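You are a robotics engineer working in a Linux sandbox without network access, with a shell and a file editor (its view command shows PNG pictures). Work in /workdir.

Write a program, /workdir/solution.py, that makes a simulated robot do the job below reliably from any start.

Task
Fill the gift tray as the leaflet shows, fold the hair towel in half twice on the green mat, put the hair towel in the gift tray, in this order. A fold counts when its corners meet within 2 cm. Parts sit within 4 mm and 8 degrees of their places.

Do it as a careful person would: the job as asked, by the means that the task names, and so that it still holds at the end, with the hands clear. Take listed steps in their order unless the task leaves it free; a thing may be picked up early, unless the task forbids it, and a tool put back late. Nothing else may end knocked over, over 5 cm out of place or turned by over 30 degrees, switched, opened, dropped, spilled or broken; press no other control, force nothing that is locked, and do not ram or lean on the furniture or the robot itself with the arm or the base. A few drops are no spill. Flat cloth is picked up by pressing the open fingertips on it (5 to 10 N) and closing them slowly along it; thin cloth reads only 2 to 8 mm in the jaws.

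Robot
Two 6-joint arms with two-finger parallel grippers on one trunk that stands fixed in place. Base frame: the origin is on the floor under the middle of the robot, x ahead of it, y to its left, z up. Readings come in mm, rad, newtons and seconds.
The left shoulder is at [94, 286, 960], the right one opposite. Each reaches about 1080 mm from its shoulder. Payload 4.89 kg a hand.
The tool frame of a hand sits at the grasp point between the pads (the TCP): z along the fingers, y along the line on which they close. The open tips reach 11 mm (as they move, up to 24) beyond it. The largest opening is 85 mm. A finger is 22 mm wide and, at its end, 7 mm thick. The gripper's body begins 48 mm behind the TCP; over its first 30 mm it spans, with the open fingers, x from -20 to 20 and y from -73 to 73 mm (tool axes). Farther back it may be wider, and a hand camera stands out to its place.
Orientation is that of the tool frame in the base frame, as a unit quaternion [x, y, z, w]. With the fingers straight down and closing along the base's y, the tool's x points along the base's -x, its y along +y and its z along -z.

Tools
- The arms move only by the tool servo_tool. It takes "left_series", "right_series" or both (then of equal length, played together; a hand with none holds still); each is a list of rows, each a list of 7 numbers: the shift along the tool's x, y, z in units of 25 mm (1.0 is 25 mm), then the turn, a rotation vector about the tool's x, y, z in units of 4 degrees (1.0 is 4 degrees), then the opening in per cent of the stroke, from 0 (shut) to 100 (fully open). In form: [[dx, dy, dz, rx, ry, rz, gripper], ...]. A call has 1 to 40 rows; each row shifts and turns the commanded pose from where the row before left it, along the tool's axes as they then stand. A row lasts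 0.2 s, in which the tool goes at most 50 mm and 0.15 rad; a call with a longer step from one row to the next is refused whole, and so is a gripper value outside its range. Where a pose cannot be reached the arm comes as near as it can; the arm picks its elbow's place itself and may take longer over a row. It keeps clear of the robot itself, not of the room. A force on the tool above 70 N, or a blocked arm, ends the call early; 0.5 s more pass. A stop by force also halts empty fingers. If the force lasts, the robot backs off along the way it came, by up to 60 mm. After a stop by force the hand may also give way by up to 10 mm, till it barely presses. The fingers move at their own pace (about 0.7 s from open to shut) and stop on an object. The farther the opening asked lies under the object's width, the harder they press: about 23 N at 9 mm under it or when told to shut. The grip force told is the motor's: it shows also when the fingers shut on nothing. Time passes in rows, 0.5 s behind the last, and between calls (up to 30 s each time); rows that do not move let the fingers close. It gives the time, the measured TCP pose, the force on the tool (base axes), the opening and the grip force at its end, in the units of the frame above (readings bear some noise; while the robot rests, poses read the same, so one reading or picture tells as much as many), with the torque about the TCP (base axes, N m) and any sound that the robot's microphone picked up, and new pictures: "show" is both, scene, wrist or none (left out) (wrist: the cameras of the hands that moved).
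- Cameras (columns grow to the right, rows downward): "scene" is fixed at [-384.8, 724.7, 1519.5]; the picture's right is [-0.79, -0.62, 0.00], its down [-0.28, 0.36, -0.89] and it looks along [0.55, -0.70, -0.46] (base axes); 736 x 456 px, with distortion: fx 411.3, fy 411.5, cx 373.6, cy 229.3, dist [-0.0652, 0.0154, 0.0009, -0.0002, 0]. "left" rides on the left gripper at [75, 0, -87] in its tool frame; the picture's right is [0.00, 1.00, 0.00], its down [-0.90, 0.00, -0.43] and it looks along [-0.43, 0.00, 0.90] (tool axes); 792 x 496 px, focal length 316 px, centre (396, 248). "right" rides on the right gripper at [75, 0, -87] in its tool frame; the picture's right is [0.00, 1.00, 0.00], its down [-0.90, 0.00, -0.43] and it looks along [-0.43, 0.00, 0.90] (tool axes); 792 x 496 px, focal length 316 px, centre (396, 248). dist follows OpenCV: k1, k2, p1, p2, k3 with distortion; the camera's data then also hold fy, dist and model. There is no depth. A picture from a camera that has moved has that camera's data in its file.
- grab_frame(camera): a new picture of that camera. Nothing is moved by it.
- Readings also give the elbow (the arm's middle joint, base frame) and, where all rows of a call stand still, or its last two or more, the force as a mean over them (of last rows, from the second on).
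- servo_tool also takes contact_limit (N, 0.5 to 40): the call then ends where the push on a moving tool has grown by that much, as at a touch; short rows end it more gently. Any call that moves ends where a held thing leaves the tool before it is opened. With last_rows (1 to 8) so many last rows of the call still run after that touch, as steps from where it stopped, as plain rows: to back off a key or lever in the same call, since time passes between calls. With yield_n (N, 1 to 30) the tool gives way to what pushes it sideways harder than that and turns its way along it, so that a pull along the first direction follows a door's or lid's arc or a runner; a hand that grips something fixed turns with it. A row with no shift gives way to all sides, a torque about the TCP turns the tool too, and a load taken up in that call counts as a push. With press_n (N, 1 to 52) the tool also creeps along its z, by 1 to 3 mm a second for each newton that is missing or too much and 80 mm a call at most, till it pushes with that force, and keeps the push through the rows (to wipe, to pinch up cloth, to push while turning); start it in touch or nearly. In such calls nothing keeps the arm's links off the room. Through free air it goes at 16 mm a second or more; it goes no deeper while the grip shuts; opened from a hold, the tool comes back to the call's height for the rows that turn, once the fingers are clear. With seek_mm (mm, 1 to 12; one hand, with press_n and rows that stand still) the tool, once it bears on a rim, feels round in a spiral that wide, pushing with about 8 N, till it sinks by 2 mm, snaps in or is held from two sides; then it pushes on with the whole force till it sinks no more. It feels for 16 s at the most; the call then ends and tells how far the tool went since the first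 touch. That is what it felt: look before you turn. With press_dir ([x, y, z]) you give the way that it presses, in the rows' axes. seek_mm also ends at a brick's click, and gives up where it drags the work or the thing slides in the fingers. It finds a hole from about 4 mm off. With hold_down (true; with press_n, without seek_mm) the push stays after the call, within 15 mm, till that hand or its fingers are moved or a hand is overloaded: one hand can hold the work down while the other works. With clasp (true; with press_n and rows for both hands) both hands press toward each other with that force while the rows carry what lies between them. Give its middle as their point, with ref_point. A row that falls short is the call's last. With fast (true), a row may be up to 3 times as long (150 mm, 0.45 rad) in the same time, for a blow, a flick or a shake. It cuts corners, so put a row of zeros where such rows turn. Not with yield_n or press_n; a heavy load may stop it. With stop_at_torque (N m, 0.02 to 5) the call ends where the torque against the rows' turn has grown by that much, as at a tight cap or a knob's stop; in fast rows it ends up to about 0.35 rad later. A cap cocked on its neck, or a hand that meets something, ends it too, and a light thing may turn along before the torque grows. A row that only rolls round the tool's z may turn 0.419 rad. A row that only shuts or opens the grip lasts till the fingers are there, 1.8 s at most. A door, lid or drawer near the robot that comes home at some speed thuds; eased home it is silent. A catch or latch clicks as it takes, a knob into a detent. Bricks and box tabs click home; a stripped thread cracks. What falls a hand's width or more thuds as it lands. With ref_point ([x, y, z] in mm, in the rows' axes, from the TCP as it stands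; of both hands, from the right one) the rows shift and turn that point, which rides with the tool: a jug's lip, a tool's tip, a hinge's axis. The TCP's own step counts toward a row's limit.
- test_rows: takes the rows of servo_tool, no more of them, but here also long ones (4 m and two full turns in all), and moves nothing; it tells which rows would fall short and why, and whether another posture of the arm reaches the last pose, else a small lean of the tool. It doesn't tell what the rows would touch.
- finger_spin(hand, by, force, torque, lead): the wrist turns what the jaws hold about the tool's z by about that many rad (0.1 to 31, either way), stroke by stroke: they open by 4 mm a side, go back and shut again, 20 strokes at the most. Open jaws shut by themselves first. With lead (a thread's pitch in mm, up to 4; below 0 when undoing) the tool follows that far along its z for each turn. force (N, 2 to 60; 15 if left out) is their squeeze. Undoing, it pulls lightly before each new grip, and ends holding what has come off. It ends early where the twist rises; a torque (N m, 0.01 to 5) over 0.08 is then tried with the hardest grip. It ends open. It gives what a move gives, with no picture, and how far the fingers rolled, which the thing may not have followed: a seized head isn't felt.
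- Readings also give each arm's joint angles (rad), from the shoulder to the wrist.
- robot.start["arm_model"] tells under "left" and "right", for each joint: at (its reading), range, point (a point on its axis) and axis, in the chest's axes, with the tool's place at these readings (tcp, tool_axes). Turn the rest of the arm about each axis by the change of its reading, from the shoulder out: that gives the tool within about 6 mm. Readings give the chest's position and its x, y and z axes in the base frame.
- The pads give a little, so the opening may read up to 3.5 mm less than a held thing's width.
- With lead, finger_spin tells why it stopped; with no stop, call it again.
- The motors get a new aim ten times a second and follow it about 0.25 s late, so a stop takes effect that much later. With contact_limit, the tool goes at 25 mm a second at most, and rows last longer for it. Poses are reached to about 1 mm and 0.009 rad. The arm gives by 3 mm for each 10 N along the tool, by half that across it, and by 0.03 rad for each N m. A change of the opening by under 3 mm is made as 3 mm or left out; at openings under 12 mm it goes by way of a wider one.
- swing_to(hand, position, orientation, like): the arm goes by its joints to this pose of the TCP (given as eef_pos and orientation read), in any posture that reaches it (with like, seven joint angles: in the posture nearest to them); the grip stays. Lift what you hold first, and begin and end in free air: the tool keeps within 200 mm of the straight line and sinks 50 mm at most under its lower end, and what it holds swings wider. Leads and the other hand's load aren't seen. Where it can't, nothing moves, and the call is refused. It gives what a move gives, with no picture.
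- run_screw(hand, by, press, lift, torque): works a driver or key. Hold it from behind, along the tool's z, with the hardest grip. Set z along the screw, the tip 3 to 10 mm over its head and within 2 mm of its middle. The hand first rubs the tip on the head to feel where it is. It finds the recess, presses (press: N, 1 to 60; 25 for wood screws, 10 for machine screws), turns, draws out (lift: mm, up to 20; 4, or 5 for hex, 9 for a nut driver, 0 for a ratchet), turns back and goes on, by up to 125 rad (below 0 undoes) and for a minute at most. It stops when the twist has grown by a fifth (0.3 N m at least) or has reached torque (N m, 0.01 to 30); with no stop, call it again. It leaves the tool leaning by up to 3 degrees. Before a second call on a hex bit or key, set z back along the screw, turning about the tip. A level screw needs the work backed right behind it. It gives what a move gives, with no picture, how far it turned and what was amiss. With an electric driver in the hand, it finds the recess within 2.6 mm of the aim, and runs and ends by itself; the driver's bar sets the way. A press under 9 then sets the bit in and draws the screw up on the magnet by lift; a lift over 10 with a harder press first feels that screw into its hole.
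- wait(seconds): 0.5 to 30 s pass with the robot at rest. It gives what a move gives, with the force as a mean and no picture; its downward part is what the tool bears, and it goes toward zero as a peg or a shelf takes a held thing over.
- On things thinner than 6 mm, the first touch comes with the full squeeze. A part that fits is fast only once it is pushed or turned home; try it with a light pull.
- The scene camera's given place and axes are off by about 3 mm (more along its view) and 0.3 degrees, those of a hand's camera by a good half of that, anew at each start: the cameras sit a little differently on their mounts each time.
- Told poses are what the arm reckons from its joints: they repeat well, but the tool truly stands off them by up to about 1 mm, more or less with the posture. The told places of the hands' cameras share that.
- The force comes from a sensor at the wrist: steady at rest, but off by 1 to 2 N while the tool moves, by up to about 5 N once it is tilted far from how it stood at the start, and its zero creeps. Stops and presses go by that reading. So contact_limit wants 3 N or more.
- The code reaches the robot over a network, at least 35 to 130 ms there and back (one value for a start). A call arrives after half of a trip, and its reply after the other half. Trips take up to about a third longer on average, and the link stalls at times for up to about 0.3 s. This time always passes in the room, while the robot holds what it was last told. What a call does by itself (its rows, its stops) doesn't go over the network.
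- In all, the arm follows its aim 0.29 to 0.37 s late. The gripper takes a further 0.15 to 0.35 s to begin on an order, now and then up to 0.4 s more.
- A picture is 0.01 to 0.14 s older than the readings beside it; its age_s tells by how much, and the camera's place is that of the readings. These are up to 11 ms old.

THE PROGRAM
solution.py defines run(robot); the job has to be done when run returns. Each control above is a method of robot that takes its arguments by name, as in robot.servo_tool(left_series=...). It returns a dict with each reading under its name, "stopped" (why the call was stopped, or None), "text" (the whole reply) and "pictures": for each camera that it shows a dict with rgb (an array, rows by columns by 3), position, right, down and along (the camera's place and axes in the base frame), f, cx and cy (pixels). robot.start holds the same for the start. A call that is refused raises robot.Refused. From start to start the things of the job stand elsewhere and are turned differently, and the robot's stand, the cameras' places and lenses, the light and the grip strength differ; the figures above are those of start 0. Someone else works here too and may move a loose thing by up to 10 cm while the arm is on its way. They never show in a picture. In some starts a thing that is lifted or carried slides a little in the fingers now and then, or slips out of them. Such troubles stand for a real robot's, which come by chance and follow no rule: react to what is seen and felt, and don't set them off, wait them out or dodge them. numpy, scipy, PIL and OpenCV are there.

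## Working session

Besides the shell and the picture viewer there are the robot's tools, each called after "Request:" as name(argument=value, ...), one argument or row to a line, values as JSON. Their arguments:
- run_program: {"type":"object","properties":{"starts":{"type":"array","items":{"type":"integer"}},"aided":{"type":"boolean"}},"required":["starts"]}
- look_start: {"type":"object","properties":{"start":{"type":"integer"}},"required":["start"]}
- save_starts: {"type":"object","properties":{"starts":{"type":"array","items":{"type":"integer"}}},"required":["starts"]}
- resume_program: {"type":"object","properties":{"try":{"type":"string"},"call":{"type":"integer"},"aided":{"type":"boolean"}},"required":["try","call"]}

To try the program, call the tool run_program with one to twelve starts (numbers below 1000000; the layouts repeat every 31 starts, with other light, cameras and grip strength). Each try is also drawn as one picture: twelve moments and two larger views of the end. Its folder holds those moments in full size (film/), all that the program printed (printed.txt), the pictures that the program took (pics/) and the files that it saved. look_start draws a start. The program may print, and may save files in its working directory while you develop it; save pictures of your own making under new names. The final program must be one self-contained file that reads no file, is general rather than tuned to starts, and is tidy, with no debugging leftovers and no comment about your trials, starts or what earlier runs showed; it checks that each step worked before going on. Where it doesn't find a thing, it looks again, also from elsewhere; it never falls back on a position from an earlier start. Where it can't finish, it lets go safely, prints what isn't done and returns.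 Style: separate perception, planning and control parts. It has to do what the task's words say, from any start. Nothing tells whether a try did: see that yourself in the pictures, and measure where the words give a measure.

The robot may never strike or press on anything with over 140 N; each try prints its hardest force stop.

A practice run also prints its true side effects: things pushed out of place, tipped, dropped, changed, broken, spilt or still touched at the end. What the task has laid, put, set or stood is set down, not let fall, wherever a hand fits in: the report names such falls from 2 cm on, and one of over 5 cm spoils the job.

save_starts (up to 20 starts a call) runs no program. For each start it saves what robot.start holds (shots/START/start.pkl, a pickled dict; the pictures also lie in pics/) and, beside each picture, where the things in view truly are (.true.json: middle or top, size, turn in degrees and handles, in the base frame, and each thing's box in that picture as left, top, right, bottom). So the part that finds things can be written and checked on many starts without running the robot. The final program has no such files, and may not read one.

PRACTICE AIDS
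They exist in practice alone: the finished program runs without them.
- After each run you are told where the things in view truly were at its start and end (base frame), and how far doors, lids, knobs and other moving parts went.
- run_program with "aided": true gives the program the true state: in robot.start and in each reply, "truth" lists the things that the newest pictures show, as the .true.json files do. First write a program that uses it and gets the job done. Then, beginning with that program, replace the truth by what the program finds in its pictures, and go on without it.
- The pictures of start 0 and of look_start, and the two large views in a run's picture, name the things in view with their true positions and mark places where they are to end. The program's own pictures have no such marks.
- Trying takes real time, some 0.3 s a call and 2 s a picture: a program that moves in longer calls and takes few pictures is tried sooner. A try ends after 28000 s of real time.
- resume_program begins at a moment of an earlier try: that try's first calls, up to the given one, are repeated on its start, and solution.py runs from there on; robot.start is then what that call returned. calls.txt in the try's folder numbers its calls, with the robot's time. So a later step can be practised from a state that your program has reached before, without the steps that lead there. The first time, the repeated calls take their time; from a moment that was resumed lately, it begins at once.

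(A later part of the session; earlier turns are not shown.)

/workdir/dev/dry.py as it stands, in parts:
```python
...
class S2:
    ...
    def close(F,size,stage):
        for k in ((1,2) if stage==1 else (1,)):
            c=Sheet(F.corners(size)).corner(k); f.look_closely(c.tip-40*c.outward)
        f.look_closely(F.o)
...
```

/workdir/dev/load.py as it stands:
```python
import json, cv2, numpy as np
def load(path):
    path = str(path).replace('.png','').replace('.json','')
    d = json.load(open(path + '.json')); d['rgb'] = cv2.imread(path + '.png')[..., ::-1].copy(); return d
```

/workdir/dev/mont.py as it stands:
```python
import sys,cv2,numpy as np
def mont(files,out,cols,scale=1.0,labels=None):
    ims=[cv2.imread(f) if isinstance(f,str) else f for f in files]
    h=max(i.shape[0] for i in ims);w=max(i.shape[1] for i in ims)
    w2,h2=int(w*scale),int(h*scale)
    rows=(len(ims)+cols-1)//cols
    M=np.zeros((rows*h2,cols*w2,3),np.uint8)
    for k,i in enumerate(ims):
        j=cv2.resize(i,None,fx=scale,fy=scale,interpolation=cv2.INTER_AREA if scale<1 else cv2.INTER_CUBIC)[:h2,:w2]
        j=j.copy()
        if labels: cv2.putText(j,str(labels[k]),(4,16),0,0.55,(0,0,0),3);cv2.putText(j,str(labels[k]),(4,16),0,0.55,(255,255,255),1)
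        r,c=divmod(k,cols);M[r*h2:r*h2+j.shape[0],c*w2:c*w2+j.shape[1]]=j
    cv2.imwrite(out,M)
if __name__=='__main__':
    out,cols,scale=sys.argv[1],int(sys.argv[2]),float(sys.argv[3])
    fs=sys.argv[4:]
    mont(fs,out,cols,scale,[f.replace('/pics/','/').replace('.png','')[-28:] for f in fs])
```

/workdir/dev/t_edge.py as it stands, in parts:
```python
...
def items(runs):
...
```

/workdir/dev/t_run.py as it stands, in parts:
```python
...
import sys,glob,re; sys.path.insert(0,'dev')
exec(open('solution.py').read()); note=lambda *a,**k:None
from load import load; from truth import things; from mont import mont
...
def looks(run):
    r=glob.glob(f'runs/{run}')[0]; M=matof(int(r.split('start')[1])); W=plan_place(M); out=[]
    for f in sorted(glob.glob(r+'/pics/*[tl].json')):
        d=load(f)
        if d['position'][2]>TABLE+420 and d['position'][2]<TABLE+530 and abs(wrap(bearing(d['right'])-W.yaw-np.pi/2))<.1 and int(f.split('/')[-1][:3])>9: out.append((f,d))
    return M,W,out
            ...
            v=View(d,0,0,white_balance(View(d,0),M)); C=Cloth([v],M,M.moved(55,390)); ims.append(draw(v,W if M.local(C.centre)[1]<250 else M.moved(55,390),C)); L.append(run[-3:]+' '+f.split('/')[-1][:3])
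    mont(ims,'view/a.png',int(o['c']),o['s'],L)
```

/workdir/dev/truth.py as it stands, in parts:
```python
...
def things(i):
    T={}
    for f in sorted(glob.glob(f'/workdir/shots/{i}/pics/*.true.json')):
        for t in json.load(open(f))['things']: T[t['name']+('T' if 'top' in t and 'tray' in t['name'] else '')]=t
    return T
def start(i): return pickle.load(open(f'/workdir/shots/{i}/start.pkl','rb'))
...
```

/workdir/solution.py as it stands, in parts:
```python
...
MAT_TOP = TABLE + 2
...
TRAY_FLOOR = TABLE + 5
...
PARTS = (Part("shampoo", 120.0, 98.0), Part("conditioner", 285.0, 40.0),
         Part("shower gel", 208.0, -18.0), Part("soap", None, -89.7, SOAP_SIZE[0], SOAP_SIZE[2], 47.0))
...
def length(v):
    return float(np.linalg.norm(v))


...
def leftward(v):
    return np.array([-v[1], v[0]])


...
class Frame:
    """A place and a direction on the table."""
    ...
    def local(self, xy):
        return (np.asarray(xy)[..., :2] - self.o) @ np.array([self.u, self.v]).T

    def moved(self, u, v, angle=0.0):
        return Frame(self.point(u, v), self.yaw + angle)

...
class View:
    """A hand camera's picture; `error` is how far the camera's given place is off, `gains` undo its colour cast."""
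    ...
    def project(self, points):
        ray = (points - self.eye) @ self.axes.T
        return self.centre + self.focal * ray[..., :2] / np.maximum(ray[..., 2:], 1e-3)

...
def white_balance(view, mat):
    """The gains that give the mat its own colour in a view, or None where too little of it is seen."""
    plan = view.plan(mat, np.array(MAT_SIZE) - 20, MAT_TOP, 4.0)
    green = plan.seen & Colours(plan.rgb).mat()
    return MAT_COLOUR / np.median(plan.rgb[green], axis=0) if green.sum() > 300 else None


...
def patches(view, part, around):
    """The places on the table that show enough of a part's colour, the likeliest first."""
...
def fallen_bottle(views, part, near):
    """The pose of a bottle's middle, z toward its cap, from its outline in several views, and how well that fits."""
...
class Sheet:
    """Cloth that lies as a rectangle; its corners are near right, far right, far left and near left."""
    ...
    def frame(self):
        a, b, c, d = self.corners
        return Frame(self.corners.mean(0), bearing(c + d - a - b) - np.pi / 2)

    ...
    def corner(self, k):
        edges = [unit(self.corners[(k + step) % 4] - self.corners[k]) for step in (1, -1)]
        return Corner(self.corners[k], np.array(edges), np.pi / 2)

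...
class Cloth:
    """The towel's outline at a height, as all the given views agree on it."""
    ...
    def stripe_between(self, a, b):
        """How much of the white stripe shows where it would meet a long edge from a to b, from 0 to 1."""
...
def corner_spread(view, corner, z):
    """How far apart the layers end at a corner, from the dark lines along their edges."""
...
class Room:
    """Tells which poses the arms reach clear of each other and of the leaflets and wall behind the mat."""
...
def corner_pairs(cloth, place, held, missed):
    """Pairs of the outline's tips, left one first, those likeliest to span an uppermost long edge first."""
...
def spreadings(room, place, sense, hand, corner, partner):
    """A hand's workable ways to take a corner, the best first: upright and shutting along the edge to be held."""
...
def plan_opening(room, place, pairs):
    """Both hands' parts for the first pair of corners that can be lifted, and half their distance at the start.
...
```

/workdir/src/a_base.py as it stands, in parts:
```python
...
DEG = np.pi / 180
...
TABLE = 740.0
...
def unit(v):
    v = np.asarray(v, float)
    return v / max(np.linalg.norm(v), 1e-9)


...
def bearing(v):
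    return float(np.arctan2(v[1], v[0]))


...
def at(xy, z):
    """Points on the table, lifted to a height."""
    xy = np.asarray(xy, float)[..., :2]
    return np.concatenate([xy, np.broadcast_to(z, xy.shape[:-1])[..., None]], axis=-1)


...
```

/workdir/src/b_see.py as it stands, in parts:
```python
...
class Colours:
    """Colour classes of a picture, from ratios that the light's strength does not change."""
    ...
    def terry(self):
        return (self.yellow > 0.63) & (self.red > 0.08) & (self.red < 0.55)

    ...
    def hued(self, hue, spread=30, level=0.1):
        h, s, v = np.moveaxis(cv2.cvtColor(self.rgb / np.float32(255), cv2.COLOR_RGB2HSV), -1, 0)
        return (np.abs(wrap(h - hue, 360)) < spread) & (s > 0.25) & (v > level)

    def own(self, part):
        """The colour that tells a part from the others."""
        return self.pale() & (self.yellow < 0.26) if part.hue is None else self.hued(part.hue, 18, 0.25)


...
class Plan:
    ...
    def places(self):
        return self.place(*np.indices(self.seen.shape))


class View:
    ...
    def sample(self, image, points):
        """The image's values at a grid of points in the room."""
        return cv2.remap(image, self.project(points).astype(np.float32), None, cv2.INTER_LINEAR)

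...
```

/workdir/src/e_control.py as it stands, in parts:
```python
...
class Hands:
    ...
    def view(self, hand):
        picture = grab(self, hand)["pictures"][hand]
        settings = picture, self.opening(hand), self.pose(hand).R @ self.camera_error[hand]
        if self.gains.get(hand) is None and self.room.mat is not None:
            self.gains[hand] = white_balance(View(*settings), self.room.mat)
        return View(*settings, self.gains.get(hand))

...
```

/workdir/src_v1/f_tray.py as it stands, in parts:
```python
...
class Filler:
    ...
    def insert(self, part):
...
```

```bash
cd /workdir; cat > dev/t_fall.py <<'E'
import sys,glob; sys.path.insert(0,'dev')
exec(open('solution.py').read()); note=lambda *a,**k:None
from load import load; from mont import mont
M=Frame(np.array([775.,45]),0); r='runs/052_start789/pics/'
g=white_balance(View(load(r+'002_left.json'),0),M) if glob.glob(r+'002_left.json') else white_balance(View(load(r+'000_left.json'),85),M)
ims=[]
for ks,near in (((78,80,83),(673,548)),((102,104,106),(905,422))):
    V=[View(load(r+f'{k:03d}_left.json'),0,0,g) for k in ks]; near=np.array(near,float)
    if ks[0]==78: near=patches(View(load(r+'076_left.json'),0,0,g),PARTS[0],Frame(near,0))[0]
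    pose,fit=fallen_bottle(V,PARTS[0],near); print(near,pose.p.round(),pose.R[:,2].round(2),fit)
    for v in V:
        im=np.clip(v.rgb,0,255).astype(np.uint8)[...,::-1].copy(); a,b=v.project(np.array([pose.p-42*pose.R[:,2],pose.p+42*pose.R[:,2]])).astype(int)
        cv2.arrowedLine(im,tuple(a),tuple(b),(0,0,255),1); c=v.project(pose.p).astype(int); ims.append(im[c[1]-90:c[1]+90,c[0]-90:c[0]+90])
mont(ims,'view/a.png',6,1.1)
E
python3 dev/t_fall.py
```

```text
Traceback (most recent call last):
  File "/workdir/dev/t_fall.py", line 9, in <module>
    if ks[0]==78: near=patches(View(load(r+'076_left.json'),0,0,g),PARTS[0],Frame(near,0))[0]
                       ~~~~~~~~~~~~~~~~~~~~~~~~~~~~~~~~~~~~~~~~~~~~~~~~~~~~~~~~~~~~~~~~~~~^^^
IndexError: list index out of range
```

```bash
cd /workdir; sed -i "s|near=patches(View(load(r+'076_left.json'),0,0,g),PARTS\[0\],Frame(near,0))\[0\]|near=find_part(View(load(r+'076_left.json'),0,0,g),PARTS[0],Frame(np.array([626.,559]),0),(360,560)).o; ims.append(load(r+'076_left.json')['rgb'][170:350,110:290,::-1])|; s/,6,1.1/,7,1.0/" dev/t_fall.py; python3 dev/t_fall.py
```

```text
[688.66666667 527.22222222] [675. 544. 755.] [-0.97  0.24  0.08] 0.49444553
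[905. 422.] [913. 414. 803.] [-0.16  0.02  0.99] 0.5412207Traceback (most recent call last):
  File "/workdir/dev/t_fall.py", line 14, in <module>
    mont(ims,'view/a.png',7,1.0)
    ~~~~^^^^^^^^^^^^^^^^^^^^^^^^
  File "/workdir/dev/mont.py", line 9, in mont
    j=cv2.resize(i,None,fx=scale,fy=scale,interpolation=cv2.INTER_AREA if scale<1 else cv2.INTER_CUBIC)[:h2,:w2]
      ~~~~~~~~~~^^^^^^^^^^^^^^^^^^^^^^^^^^^^^^^^^^^^^^^^^^^^^^^^^^^^^^^^^^^^^^^^^^^^^^^^^^^^^^^^^^^^^^^
cv2.error: OpenCV(4.12.0) /io/opencv/modules/imgproc/src/resize.cpp:4208: error: (-215:Assertion failed) !ssize.empty() in function 'resize'
```

```bash
cd /workdir; sed -i "s|ims.append(im\[c\[1\]-90:c\[1\]+90,c\[0\]-90:c\[0\]+90\])|ims.append(cv2.getRectSubPix(im,(180,180),(float(c[0]),float(c[1]))))|; s|ims.append(load(r+'076_left.json')\['rgb'\]\[170:350,110:290,::-1\])|v=View(load(r+'076_left.json'),0,0,g); ims.append(cv2.getRectSubPix(np.uint8(np.clip(v.rgb,0,255))[...,::-1].copy(),(180,180),tuple(map(float,v.project(np.array([675,544,755.]))))))|" dev/t_fall.py; python3 dev/t_fall.py
```

```text
[688.66666667 527.22222222] [675. 544. 755.] [-0.97  0.24  0.08] 0.49444553
[905. 422.] [913. 414. 803.] [-0.16  0.02  0.99] 0.5412207
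```

View /workdir/view/a.png

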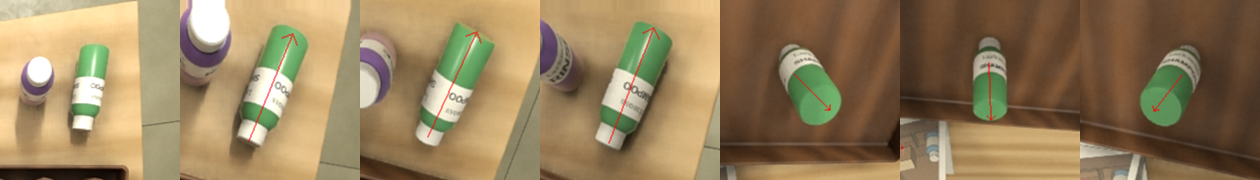

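```bash
cd /workdir; cat >> dev/t_fall.py <<'E'
print(g)
v=View(load(r+'076_left.json'),0,0,g); P=v.plan(Frame(np.array([655.,549]),0),(8,8),TABLE+25,2.); print(cv2.cvtColor(P.rgb/np.float32(255),cv2.COLOR_RGB2HSV).mean((0,1)),P.seen.all())
for around in (Frame(np.array([626.,559]),0),):
    plan = v.plan(around, (520, 900), TABLE + 25, 2.0); m=Colours(plan.rgb).own(PARTS[0]) & plan.seen
    labels, count = ndimage.label(ndimage.binary_opening(m, np.ones((6, 6)))); print(m.sum()*4,[(int((labels==k+1).sum()*4),plan.places()[labels==k+1].mean(0).round()) for k in range(count)])
for run in sorted(glob.glob('runs/052*')):
    s=int(run.split('start')[1]); from truth import things; T=things(s%31); m=T.get('green mat') or dict(top=[855,175],yaw=0); M=Frame(np.array(m['top'][:2],float),m['yaw']*DEG+np.pi/2)
    fs=[load(f) for f in sorted(glob.glob(run+'/pics/*[tl].json'))[2:9]]; p=[f for f in fs if abs(f['position'][2]-TABLE-340)<2][0]; v=View(p,0,0,white_balance(View(p,0),M)); out=[]
    for part in PARTS[:3]:
        c=np.array(T['mini '+part.name]['centre'][:2]); pts=at(c+16*unit(v.eye[:2]-c),TABLE+15)[None,None]; out.append(cv2.cvtColor(v.sample(v.rgb,pts)/np.float32(255),cv2.COLOR_RGB2HSV)[0,0].round(2).tolist())
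    print(s,[[round(h),round(a,2),round(b,2)] for h,a,b in out])
E
python3 dev/t_fall.py
```

```text
[688.66666667 527.22222222] [675. 544. 755.] [-0.97  0.24  0.08] 0.49444553
[905. 422.] [913. 414. 803.] [-0.16  0.02  0.99] 0.5412207
[1.19894612 1.19480329 1.20808745]
[112.28698      0.27782935   0.9140571 ] True
1368 [(252, array([648., 540.])), (192, array([646., 555.])), (360, array([795., 534.]))]
776 [[49, 0.46, 0.23], [30, 0.41, 0.33], [39, 0.25, 0.25]]
778 [[55, 0.45, 0.28], [27, 0.38, 0.45], [33, 0.29, 0.37]]
779 [[55, 0.46, 0.24], [25, 0.4, 0.34], [37, 0.47, 0.26]]
780 [[55, 0.43, 0.32], [24, 0.45, 0.38], [33, 0.18, 0.32]]
782 [[43, 0.48, 0.35], [32, 0.4, 0.4], [37, 0.32, 0.31]]
783 [[47, 0.47, 0.34], [27, 0.41, 0.34], [36, 0.29, 0.32]]
784 [[52, 0.44, 0.3], [31, 0.4, 0.33], [35, 0.3, 0.31]]
787 [[69, 0.44, 0.3], [30, 0.39, 0.35], [37, 0.26, 0.33]]
789 [[70, 0.46, 0.32], [30, 0.36, 0.36], [38, 0.19, 0.35]]
792 [[53, 0.5, 0.25], [23, 0.41, 0.36], [34, 0.38, 0.35]]
795 [[41, 0.5, 0.33], [32, 0.5, 0.32], [37, 0.34, 0.35]]
803 [[46, 0.43, 0.37], [27, 0.4, 0.41], [33, 0.3, 0.33]]
```

```bash
cd /workdir
rm -f view/a.png; python3 dev/t_run.py -c 5 -s 0.7 '052_start776:1:'
```

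```text
(no output)
```

View /workdir/view/a.png

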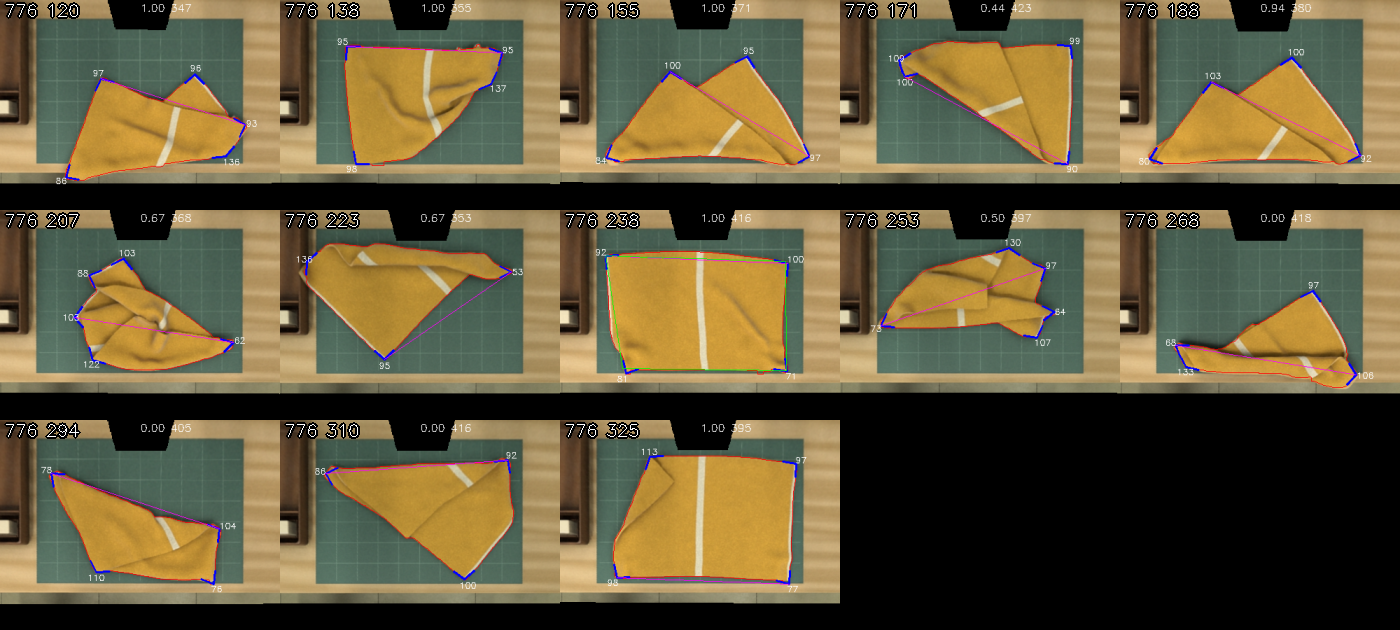

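```bash
cd /workdir; cat > dev/t_dec.py <<'E'
"""t_dec.py RUN PIC: replay a spreading decision"""
import sys; sys.path.insert(0,'dev')
from t_run import *
import pickle
run,k=sys.argv[1:3]; M,W,out=looks(run); s=int(run.split('start')[1]); st=pickle.load(open(f'shots/{s%31}/start.pkl','rb'))
room=Room(st); room.mat=M; room.tray=M.moved(55,390); room.filled=True
d=[d for f,d in out if f.split('/')[-1].startswith(k)][0]; C=Cloth([View(d,0,0,white_balance(View(d,0),M))],M,room.tray)
print('astray',length(C.centre-W.o))
for a,b in corner_pairs(C,W,[],[])[:5]:
    side=np.sign(leftward(b.tip-a.tip)@(a.outward+b.outward))
    print(a.tip.round(),b.tip.round(),round(length(a.tip-b.tip)),round(C.stripe_between(a.tip,b.tip),2),side,[[len(list(itertools.islice(spreadings(room,W,sense,*c),5))) for c in(('left',a,b),('right',b,a))] for sense in(side,-side)],plan_opening(room,W,[(a,b)]) is not None)
E
python3 dev/t_dec.py 052_start776 325
cat > dev/t_cor.py <<'E'
"""t_cor.py STAGE RUN..: corner close-ups"""
import sys,glob,pickle; sys.path.insert(0,'dev')
exec(open('solution.py').read()); out=[]; note=lambda *a,**k:out.append(a[0])
from mont import mont
def corners(runs,stage):
  for run in runs:
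    for r in sorted(glob.glob(f'runs/{run}')):
        try: L=pickle.load(open(r+'/close.pkl','rb'))
        except Exception: continue
        for k,(st,pics,c,err,gains,R,mat,tray,last) in enumerate(L):
            if st!=stage: continue
            (h,p),=pics.items(); v=View(p,0,R[h]@err[h],gains.get(h)); S=Sheet(last); second=k and L[k-1][0]==st and (L[k-1][8]==last).all()
            if st>1 and second: continue
            yield r.split('start')[1]+f'.{k}',v,S,S.corner(2 if second else 1),c,(MAT_TOP+9,MAT_TOP+16,TRAY_FLOOR+16)[st-1]
if __name__=='__main__':
    ims=[];Ls=[]
    for name,v,S,K,c,z in corners(sys.argv[2:],int(sys.argv[1])):
        F=Frame(K.tip-25*K.outward,S.frame.yaw); P=v.plan(F,(80,80),z,0.5); im=np.clip(P.rgb,0,255).astype(np.uint8)[::-1,::-1,::-1].copy()
        for k,p in enumerate(c): cv2.circle(im,tuple(((40-F.local(p)[::-1])*2).round().astype(int)),2,(0,0,255),1)
        corner_spread(v,K,z); ims.append(im); Ls.append(name+out[-1])
    mont(ims,'view/a.png',9,1.0,Ls)
E
rm -f view/a.png; python3 dev/t_cor.py 1 '052*'
```

```text
astray 16.095418602819873
[673. -14.] [ 659. -408.] 395 1.0 -1.0 [[5, 5], [5, 5]] True
[950. -91.] [ 659. -408.] 430 0.44 1.0 [[4, 5], [4, 5]] True
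[673. -14.] [ 933. -424.] 486 0.56 -1.0 [[5, 5], [5, 5]] True
[950. -91.] [ 933. -424.] 334 0.61 1.0 [[4, 5], [4, 5]] True
[ 659. -408.] [ 933. -424.] 274 0.0 -1.0 [[3, 5], [3, 5]] True
```

View /workdir/view/a.png

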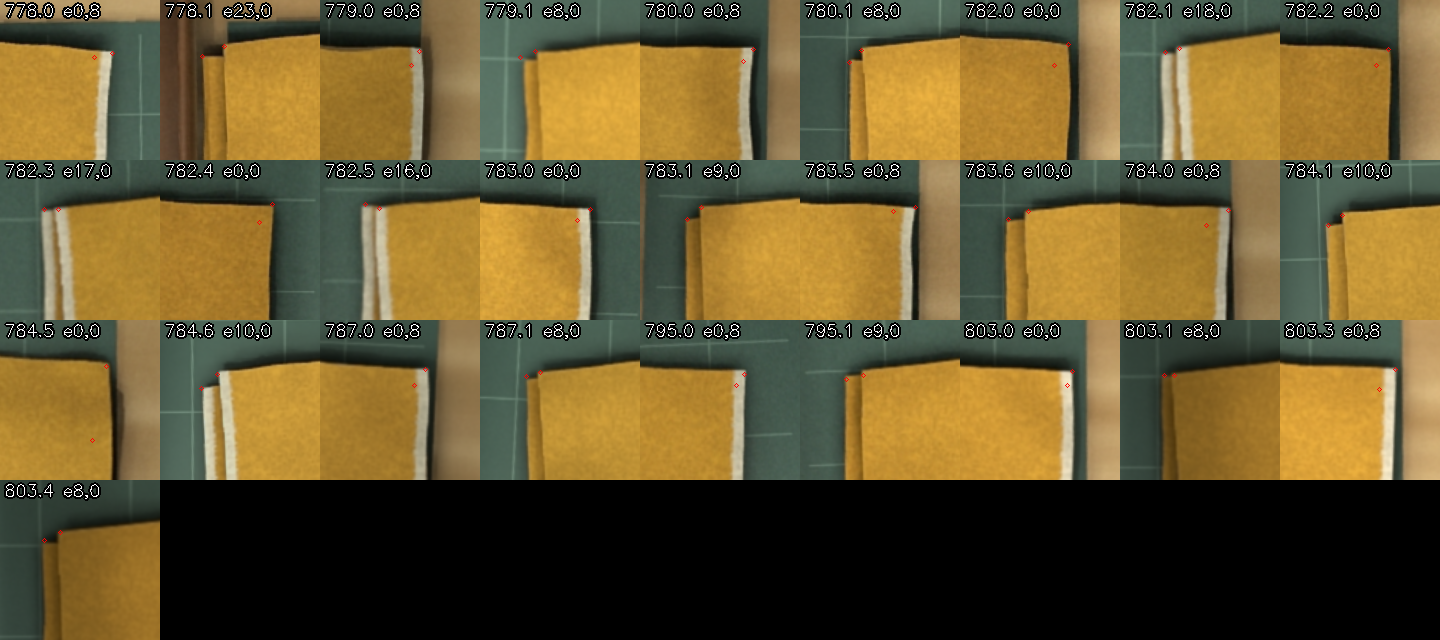

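```bash
cd /workdir; cat > dev/t_cor2.py <<'E'
import sys; sys.path.insert(0,'dev')
from t_cor import *
def gaps(view, corner, z):
    step, res = 0.5, []
    for along, inward in (corner.edges, corner.edges[::-1]):
        patch, strength, cloth = Frame(corner.tip + 45 * along + 42 * inward, bearing(inward) - np.pi / 2), 0.0, 0.0
        for slant in np.arange(-12, 13, 2) * DEG:
            plan = view.plan(patch.moved(0, 0, slant), (50, 110), z, step)
            level = ndimage.gaussian_filter(np.log(plan.rgb[..., 0] + 4), (4, 0.6))
            lines = ndimage.grey_closing(level, (1, 13)) - level
            strength = np.maximum(strength, np.percentile(lines * plan.seen, 35, axis=0))
            if abs(slant)<1e-6: c=Colours(plan.rgb); red=np.median(plan.rgb[:,100:,0]); cloth=((c.terry()|(c.red+c.yellow<0.42)&(c.red>-0.1))&(plan.rgb[...,0]>0.6*red)).mean(0)
        outer=np.argmax(ndimage.binary_opening(cloth>0.5,np.ones(6)))
        peaks = np.flatnonzero((strength == ndimage.maximum_filter1d(strength, 13)) & (strength > 0.012))
        res.append((outer*step-13,[(round((p-outer)*step),int(round(100*strength[p]))) for p in peaks if p>outer+4]))
    return res
for st in (1,2,3):
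  for name,v,S,K,c,z in corners(sys.argv[1:],st):
    q=(c[:,:2]-K.tip)@K.edges[::-1].T; near=np.linalg.norm(q,axis=1)<80; q=q[near][np.argsort(c[near,2])]
    print(st,name,q.T.round().astype(int).tolist(),str(gaps(v,K,z)).replace('np.float64','').replace(' ',''))
E
python3 dev/t_cor2.py '052*' '051*'
```

```text
1 778.0 [[6, 4], [11, 2]] [((-1.0),[(52,1),(61,1),(74,1)]),((2.0),[(56,2)])]
1 778.1 [[-1, 10], [6, 1]] [((0.0),[(10,22),(27,1)]),((-3.5),[(68,1)])]
1 779.0 [[10, 3], [13, 9]] [((1.5),[(52,1)]),((5.0),[(57,1),(62,1)])]
1 779.1 [[-2, 5], [6, 3]] [((0.5),[(6,14),(24,1)]),((0.0),[])]
1 780.0 [[8, 3], [6, 1]] [((1.0),[(28,1),(75,1)]),((2.5),[(10,1),(56,1),(60,1)])]
1 780.1 [[9, 3], [3, 8]] [((2.5),[(6,20),(24,2)]),((-2.5),[])]
1 782.0 [[10, 0], [11, 4]] [((-3.5),[(86,1),(99,2)]),((2.0),[(9,2),(42,1)])]
1 782.1 [[0, 7], [3, 1]] [((-2.0),[(8,25),(16,1)]),((-4.5),[(46,1)])]
1 782.2 [[10, 2], [10, 4]] [((0.0),[(64,1),(88,2)]),((2.0),[(10,2),(14,1),(31,1)])]
1 782.3 [[0, 7], [2, 2]] [((-1.0),[(8,28)]),((-2.0),[])]
1 782.4 [[9, 0], [8, 2]] [((-1.0),[(34,1),(42,1)]),((2.5),[(10,2),(14,1)])]
1 782.5 [[0, 7], [0, 2]] [((-1.5),[(7,30),(16,1)]),((-2.0),[(46,1)])]
1 783.0 [[8, 2], [9, 3]] [((-0.5),[(41,1),(74,1)]),((1.5),[(6,2)])]
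1 783.1 [[1, 9], [7, 1]] [((0.0),[(6,22)]),((-2.0),[(98,1)])]
1 783.5 [[3, 1], [11, 0]] [((-1.0),[(36,1),(45,2)]),((1.0),[(6,1)])]
1 783.6 [[2, 12], [7, 3]] [((-0.5),[(10,21),(21,2)]),((-0.5),[(12,1),(33,1),(42,1)])]
1 784.0 [[10, 3], [15, 4]] [((0.0),[(96,1)]),((3.5),[(7,2)])]
1 784.1 [[9, 2], [5, 10]] [((1.5),[(8,19),(26,1),(46,1)]),((1.0),[])]
1 784.5 [[1, 38], [5, 11]] [((-3.0),[]),((1.5),[(16,1)])]
1 784.6 [[-1, 7], [11, 4]] [((-1.5),[(10,28),(20,2)]),((-1.0),[(8,1),(54,2)])]
1 787.0 [[10, 2], [11, 5]] [((-0.5),[]),((3.5),[(10,1)])]
1 787.1 [[1, 8], [5, 4]] [((1.0),[(6,18),(24,2)]),((-0.5),[])]
1 795.0 [[10, 4], [10, 6]] [((1.5),[(56,1),(78,1),(95,2)]),((5.0),[])]
1 795.1 [[1, 9], [7, 5]] [((0.0),[(7,28),(26,2)]),((-1.0),[])]
1 803.0 [[10, 3], [5, 2]] [((1.5),[(52,1)]),((0.5),[])]
1 803.1 [[0, 5], [5, 5]] [((5.5),[]),((0.0),[])]
1 803.3 [[12, 2], [8, 0]] [((0.0),[(5,1)]),((-0.5),[])]
1 803.4 [[0, 8], [8, 4]] [((-0.5),[(7,22)]),((0.0),[])]
1 775.0 [[11, 3], [7, 2]] [((0.0),[]),((0.5),[(58,1),(68,1)])]
1 775.1 [[1, 6], [5, 3]] [((0.5),[(5,13),(23,1),(96,1)]),((-1.5),[])]
2 779.2 [[9, 1, 9, 10], [12, 8, 5, 18]] [((12.0),[(42,1),(62,1),(84,1)]),((3.5),[(10,56),(22,1)])]
2 780.2 [[13, 6, 8, 10], [19, 14, 4, 20]] [((8.5),[(42,1),(60,1),(87,1)]),((3.5),[(12,73),(93,1)])]
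2 782.6 [[2, 15, 6, 3], [1, 37, 31, 11]] [((5.5),[(26,1),(52,1),(72,1),(91,2)]),((-1.0),[(8,48),(14,3),(65,1)])]
2 783.2 [[9, 2, 4, 5], [12, 5, 2, 16]] [((5.5),[(70,1),(91,1)]),((3.0),[(14,30),(94,1)])]
2 783.7 [[8, 5, 6, 7], [21, 10, 3, 18]] [((8.0),[(47,1),(73,1),(78,2)]),((1.0),[(10,65),(78,1)])]
2 784.2 [[12, 3, 5, 9], [15, 4, 6, 17]] [((8.0),[(11,1),(63,1)]),((4.0),[(11,44)])]
2 787.2 [[12, 4, 7, 6], [9, 5, 2, 10]] [((7.0),[(12,1),(88,1)]),((1.0),[(6,35)])]
2 795.2 [[14, 8, 7, 10], [13, 10, 6, 14]] [((9.5),[(10,1),(26,1)]),((4.0),[(8,21),(24,1)])]
2 803.2 [[10, 3, 9, 7], [16, 14, 1, 16]] [((8.5),[(11,2)]),((-0.5),[(12,44)])]
2 803.5 [[11, 0, 5, 10], [4, -3, 0, 4]] [((4.0),[(6,72),(20,1),(40,1),(74,1)]),((1.5),[(2,16)])]
2 775.2 [[12, 3, 12, 5], [10, 6, 1, 15]] [((7.5),[(32,1)]),((3.0),[(8,34)])]
3 779.4 [[8, 5, 12, 14], [12, 5, 3, 15]] [((13.0),[]),((4.0),[(8,16),(22,1)])]
3 780.4 [[17, 13, 12, 12], [11, 5, 3, 20]] [((8.5),[(50,1),(74,1)]),((3.0),[(12,21),(26,1),(94,3)])]
3 782.8 [[9, 18, 15, 7], [-4, 34, 26, 9]] [((8.5),[]),((-2.0),[(9,23),(16,2)])]
3 783.4 [[10, 10, 8, 8], [14, 1, 11, 24]] [((7.5),[]),((1.5),[(9,21),(20,19),(95,2)])]
3 784.4 [[17, 12, 9, 11], [13, 1, 14, 25]] [((9.0),[]),((2.5),[(10,18),(20,20)])]
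3 787.4 [[12, 8, 10, 11], [17, 10, 8, 20]] [((10.0),[(86,1)]),((5.0),[(10,20)])]
3 795.4 [[17, 13, 12, 11], [20, 10, 8, 25]] [((9.5),[]),((2.5),[(14,21),(94,1)])]
3 803.7 [[18, 11, 11, 18], [7, -8, 3, 5]] [((9.5),[(6,33),(19,1)]),((-4.5),[(9,28)])]
```

```bash
cd /workdir && wc -l src/*.py && cat src/a_base.py && cat dev/b.sh dev/cfg.py dev/x2.py dev/note.py
```

```text
  166 src/a_base.py
  287 src/b_see.py
  176 src/c_cloth.py
  252 src/d_plan.py
  318 src/d_plan2.py
  168 src/e_control.py
  249 src/f_tray.py
  271 src/g_towel.py
   16 src/h_run.py
 1903 total
"""Fill the gift tray, fold the hair towel twice on the mat and lay it in the tray."""

import collections
import contextlib
import itertools
from dataclasses import dataclass

import cv2
import numpy as np
from scipy import ndimage, optimize
from scipy.spatial.transform import Rotation

HANDS = ("left", "right")
SIDE = {"left": 1, "right": -1}
UP = np.array([0.0, 0.0, 1.0])
DEG = np.pi / 180

# Sizes of the things and of the gripper, in mm. On the table, u points to the back and v to the left.
TABLE = 740.0
MAT_TOP = TABLE + 2
MAT_SIZE = (336.0, 480.0)
MAT_COLOUR = np.array([76.0, 100.0, 86.5])
TABLE_EDGE, LEAFLET_FOOT, LEAFLET_HEIGHT, WALL = -193.0, 236.0, 268.0, 510.0  # along u, from the mat's middle
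TRAY_SIZE = (268.0, 268.0)
TRAY_FLOOR = TABLE + 5
TRAY_RIM = TABLE + 35
WELL_RIM = TABLE + 26
POCKET_RIM = TABLE + 21.5
WELL_RADIUS = 19.9
WELL_ROW = -99.0
POCKET_SIZE = (36.0, 58.0)
DIVIDER = -65.8
BAY = 34.0
BAY_SIZE = (190.0, 258.0)
BOTTLE_RADIUS, BOTTLE_HEIGHT, SHOULDER_HEIGHT, CAP_RADIUS = 16.0, 84.0, 64.0, 11.5
SOAP_SIZE = (28.0, 50.0, 40.0)
TOWEL_WIDTH, TOWEL_LENGTH, LAYER = 272.0, 415.0, 6.0
STROKE = 85.0
FINGER_TIP = 21.0
CAMERA = np.array([75.0, 0.0, -87.0])


@dataclass(frozen=True)
class Part:
    name: str
    hue: float | None
    seat: float
    width: float = 2 * BOTTLE_RADIUS
    height: float = BOTTLE_HEIGHT
    grip: float = BOTTLE_HEIGHT - 24


# The leaflet's order, with each bottle's hue and each part's place along the tray's front row.
PARTS = (Part("shampoo", 120.0, 98.0), Part("conditioner", 285.0, 40.0),
         Part("shower gel", 208.0, -18.0), Part("soap", None, -89.7, SOAP_SIZE[0], SOAP_SIZE[2], 47.0))


class Setback(Exception):
    """A step did not work out and has to be tried again or given up."""


# ================================================================ geometry

def unit(v):
    v = np.asarray(v, float)
    return v / max(np.linalg.norm(v), 1e-9)


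def length(v):
    return float(np.linalg.norm(v))


def heading(angle):
    return np.array([np.cos(angle), np.sin(angle)])


def bearing(v):
    return float(np.arctan2(v[1], v[0]))


def leftward(v):
    return np.array([-v[1], v[0]])


def wrap(angle, period=2 * np.pi):
    return (angle + period / 2) % period - period / 2


def at(xy, z):
    """Points on the table, lifted to a height."""
    xy = np.asarray(xy, float)[..., :2]
    return np.concatenate([xy, np.broadcast_to(z, xy.shape[:-1])[..., None]], axis=-1)


def turn(axis, angle):
    return Rotation.from_rotvec(unit(axis) * angle).as_matrix()


def swing(direction, angle):
    """The turn that swings a downward finger's tip toward a level direction."""
    return turn(np.cross(at(direction, 0.0), UP), angle)


def tool_axes(yaw, tilt=0.0):
    """Fingers down, the camera facing `yaw`; `tilt` swings the fingertips that way too."""
    return swing(heading(yaw), tilt) @ turn(UP, yaw) @ np.diag([-1.0, 1.0, -1.0])


def other_hand(hand):
    return HANDS[1 - HANDS.index(hand)]


@dataclass
class Frame:
    """A place and a direction on the table."""
    o: np.ndarray
    yaw: float

    @property
    def u(self):
        return heading(self.yaw)

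    @property
    def v(self):
        return leftward(self.u)

    def point(self, u, v):
        return self.o + np.multiply.outer(u, self.u) + np.multiply.outer(v, self.v)

    def local(self, xy):
        return (np.asarray(xy)[..., :2] - self.o) @ np.array([self.u, self.v]).T

    def moved(self, u, v, angle=0.0):
        return Frame(self.point(u, v), self.yaw + angle)

    def facing(self, direction, period=np.pi):
        """The same rectangle, with the one of its like directions that is nearest to a given one."""
        return Frame(self.o, bearing(direction) + wrap(self.yaw - bearing(direction), period))

    def holds(self, xy, size):
        return (np.abs(self.local(xy)) < np.array(size) / 2).all(-1)

    def corners(self, size):
        return self.point(np.array([-1, 1, 1, -1]) * size[0] / 2, np.array([-1, -1, 1, 1]) * size[1] / 2)


@dataclass
class Pose:
    p: np.ndarray
    R: np.ndarray

    def shifted(self, by):
        return Pose(self.p + by, self.R)

    def raised(self, z):
        return Pose(at(self.p, z), self.R)

    def toward(self, other, share):
        spin = Rotation.from_matrix(self.R.T @ other.R).as_rotvec()
        return Pose(self.p + share * (other.p - self.p),
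                    self.R @ Rotation.from_rotvec(share * spin).as_matrix())

    def angle_to(self, other):
        return float(np.arccos(np.clip((np.trace(self.R.T @ other.R) - 1) / 2, -1, 1)))


# build solution.py from src/ (+ dev/note.py + extra debug files)
cd /workdir; cat src/*.py dev/note.py "$@" > solution.py; python3 -m py_compile solution.py; date
FILL, TMAX, LAX = True, 800, False
_run = run
def run(robot):
    if not FILL: Filler.fill = lambda s: setattr(s.room, 'filled', True) or []
    try: _run(robot)
    except TimeUp: print('TIME UP')
note_f2 = []
LOG = []
def note(*a, **k): print(*a, **k)
def truth_corners(f):
    t = [t for t in f.hands.dbg.get('truth') or [] if 'towel' in t['name']]
    return np.array(t[0]['own_corners']) if t else None
def rel(c, frame):
    q = frame.local(c); return q, round(max(length(a - b) for a in q for b in q))
def note_cloth(f, cloth, sheet):
    c = truth_corners(f); s = f"t{f.hands.reply['time']:.0f} a{cloth.area / 272 / 415:.2f} {getattr(cloth, 'dbg', '')} {sheet.sides.round().astype(int).tolist() if sheet else ''}"
    if c is not None and sheet:
        q, S = rel(c, sheet.frame); k = sheet.frame.local(sheet.corners)
        if sheet.sides[2] < 300: q = q[np.argsort(c[:, 2])]; s += f' S{S} {(q - k[1]).round().astype(int).tolist()}'
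        elif sheet.sides[0] < 200: q = q[np.argsort(c[:, 2] + 100 * (q[:, 1] > 0))]; s += f' {(q - k[[1, 1, 2, 2]]).round().astype(int).tolist()}'
        else: s += f' {[(q[np.linalg.norm(q - p, axis=1).argmin()] - p).round().astype(int).tolist() for p in k]}'
    print(s.replace(', ', ','))
def note_held(f, tag): print(' ', tag, [f.hands.opening(h) for h in HANDS if f.hands.jaws[h] == 0 and f.hands.opening(h) > 0.5], end=';')
def note_rel(f, hand): pass
def grab(hands, hand):
    hands.dbg = hands.robot.grab_frame(camera=hand); return hands.dbg
def note_open(f, both):
    c = truth_corners(f); k = [] if c is None else [(int(np.linalg.norm(c[:, :2] - b.grip.p[:2], axis=1).argmin()), int(np.linalg.norm(c[:, :2] - b.grip.p[:2], axis=1).min())) for b in both]
    note_held(f, f"open{both[0].sense:+.0f} {k}".replace(', ', ','))
def note_where():
    import traceback; return '>'.join(f'{x.name}:{x.lineno}' for x in traceback.extract_stack()[-7:-3])
def note_why(s, poses, spare=0.0):
    for h, p in poses.items():
        if s.body(h, p, spare) is None:
            tag = f"{h[0]}{p.p.round().astype(int).tolist()}"; m, s.mat = s.mat, None; b = s.body(h, p, spare); s.mat = m
            if b is not None:
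                e = s.RADII[:, None] - s.clearance(b); return f'{tag} obstacle seg{e.max(1).argmax()} by {e.max():.0f}'
            r = s.arms[h].solve(p)
            return tag + (' reach' if r is None or r[0][2] < .17 + .04 * spare else ' cam' if (p.p + p.R @ [75, 0, -95])[2] < TABLE + 54 else f' joint/knuckle{r[0].round(1)}')
    return 'gap' + str([p.p.round().astype(int).tolist() for p in poses.values()])
def note_fail(hands, tracks):
    for k, poses in enumerate(zip(*tracks.values())):
        poses = {**hands.aim, **dict(zip(tracks, poses))}
        if not hands.room.allows(poses): print(' NOWAY', note_where(), k, note_why(hands.room, poses)); return
def note_stop(hands, options):
    if 'contact_limit' not in options or '70' in hands.reply['stopped']: print(' STOP', note_where(), hands.reply['stopped'][:70], {h[0]: (hands.pose(h).p.round().astype(int).tolist(), hands.force(h).round().tolist()) for h in HANDS})
def truth_part(f, part):
    return next((t for t in f.hands.dbg.get('truth') or [] if part.name in t['name'] and 'centre' in t), None)
def note_seat(f, part):
    p = f.places[part]; print(f' {part.name[:4]}', p and f.seat(part).local(p.o).round(1).tolist(), end='')
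def note_carry(f, part, way, stops):
    if not way: print(' HIGH', end='')
def note_fallen(f, part, pose, near):
    t = truth_part(f, part)
    if t and pose: print('', t['tilt'], f.room.tray.local(np.array(t['centre'])).round().tolist(), 'near', round(length(near - t['centre'][:2])), pose and ((pose.p - t['centre']).round().astype(int).tolist(), round(np.degrees(np.arccos(min(1, pose.R[2, 2]))))))
def note_stock(f):
    for part in PARTS:
        t, p = truth_part(f, part), f.places[part]
        if t and t['tilt'] < 5 and (p is None or length(p.o - t['centre'][:2]) > 8): print(f' STOCK {part.name[:4]}', p and round(length(p.o - t['centre'][:2])), end='')
def note_hop(f, plan): pass
CLOSE = []
class TimeUp(Exception): pass
def note_step(f):
    if f.hands.reply['time'] > TMAX: raise TimeUp('time')
def note_close(f, stage, sheet):
    import pickle; hands = f.hands
    CLOSE.append((stage, hands.dbg['pictures'], truth_corners(f), hands.camera_error, hands.gains, {h: hands.pose(h).R for h in HANDS}, vars(f.room.mat), vars(f.room.tray), sheet.corners))
    print(f'#{len(CLOSE) - 1}', end=''); pickle.dump(CLOSE, open('close.pkl', 'wb')); return 0
```

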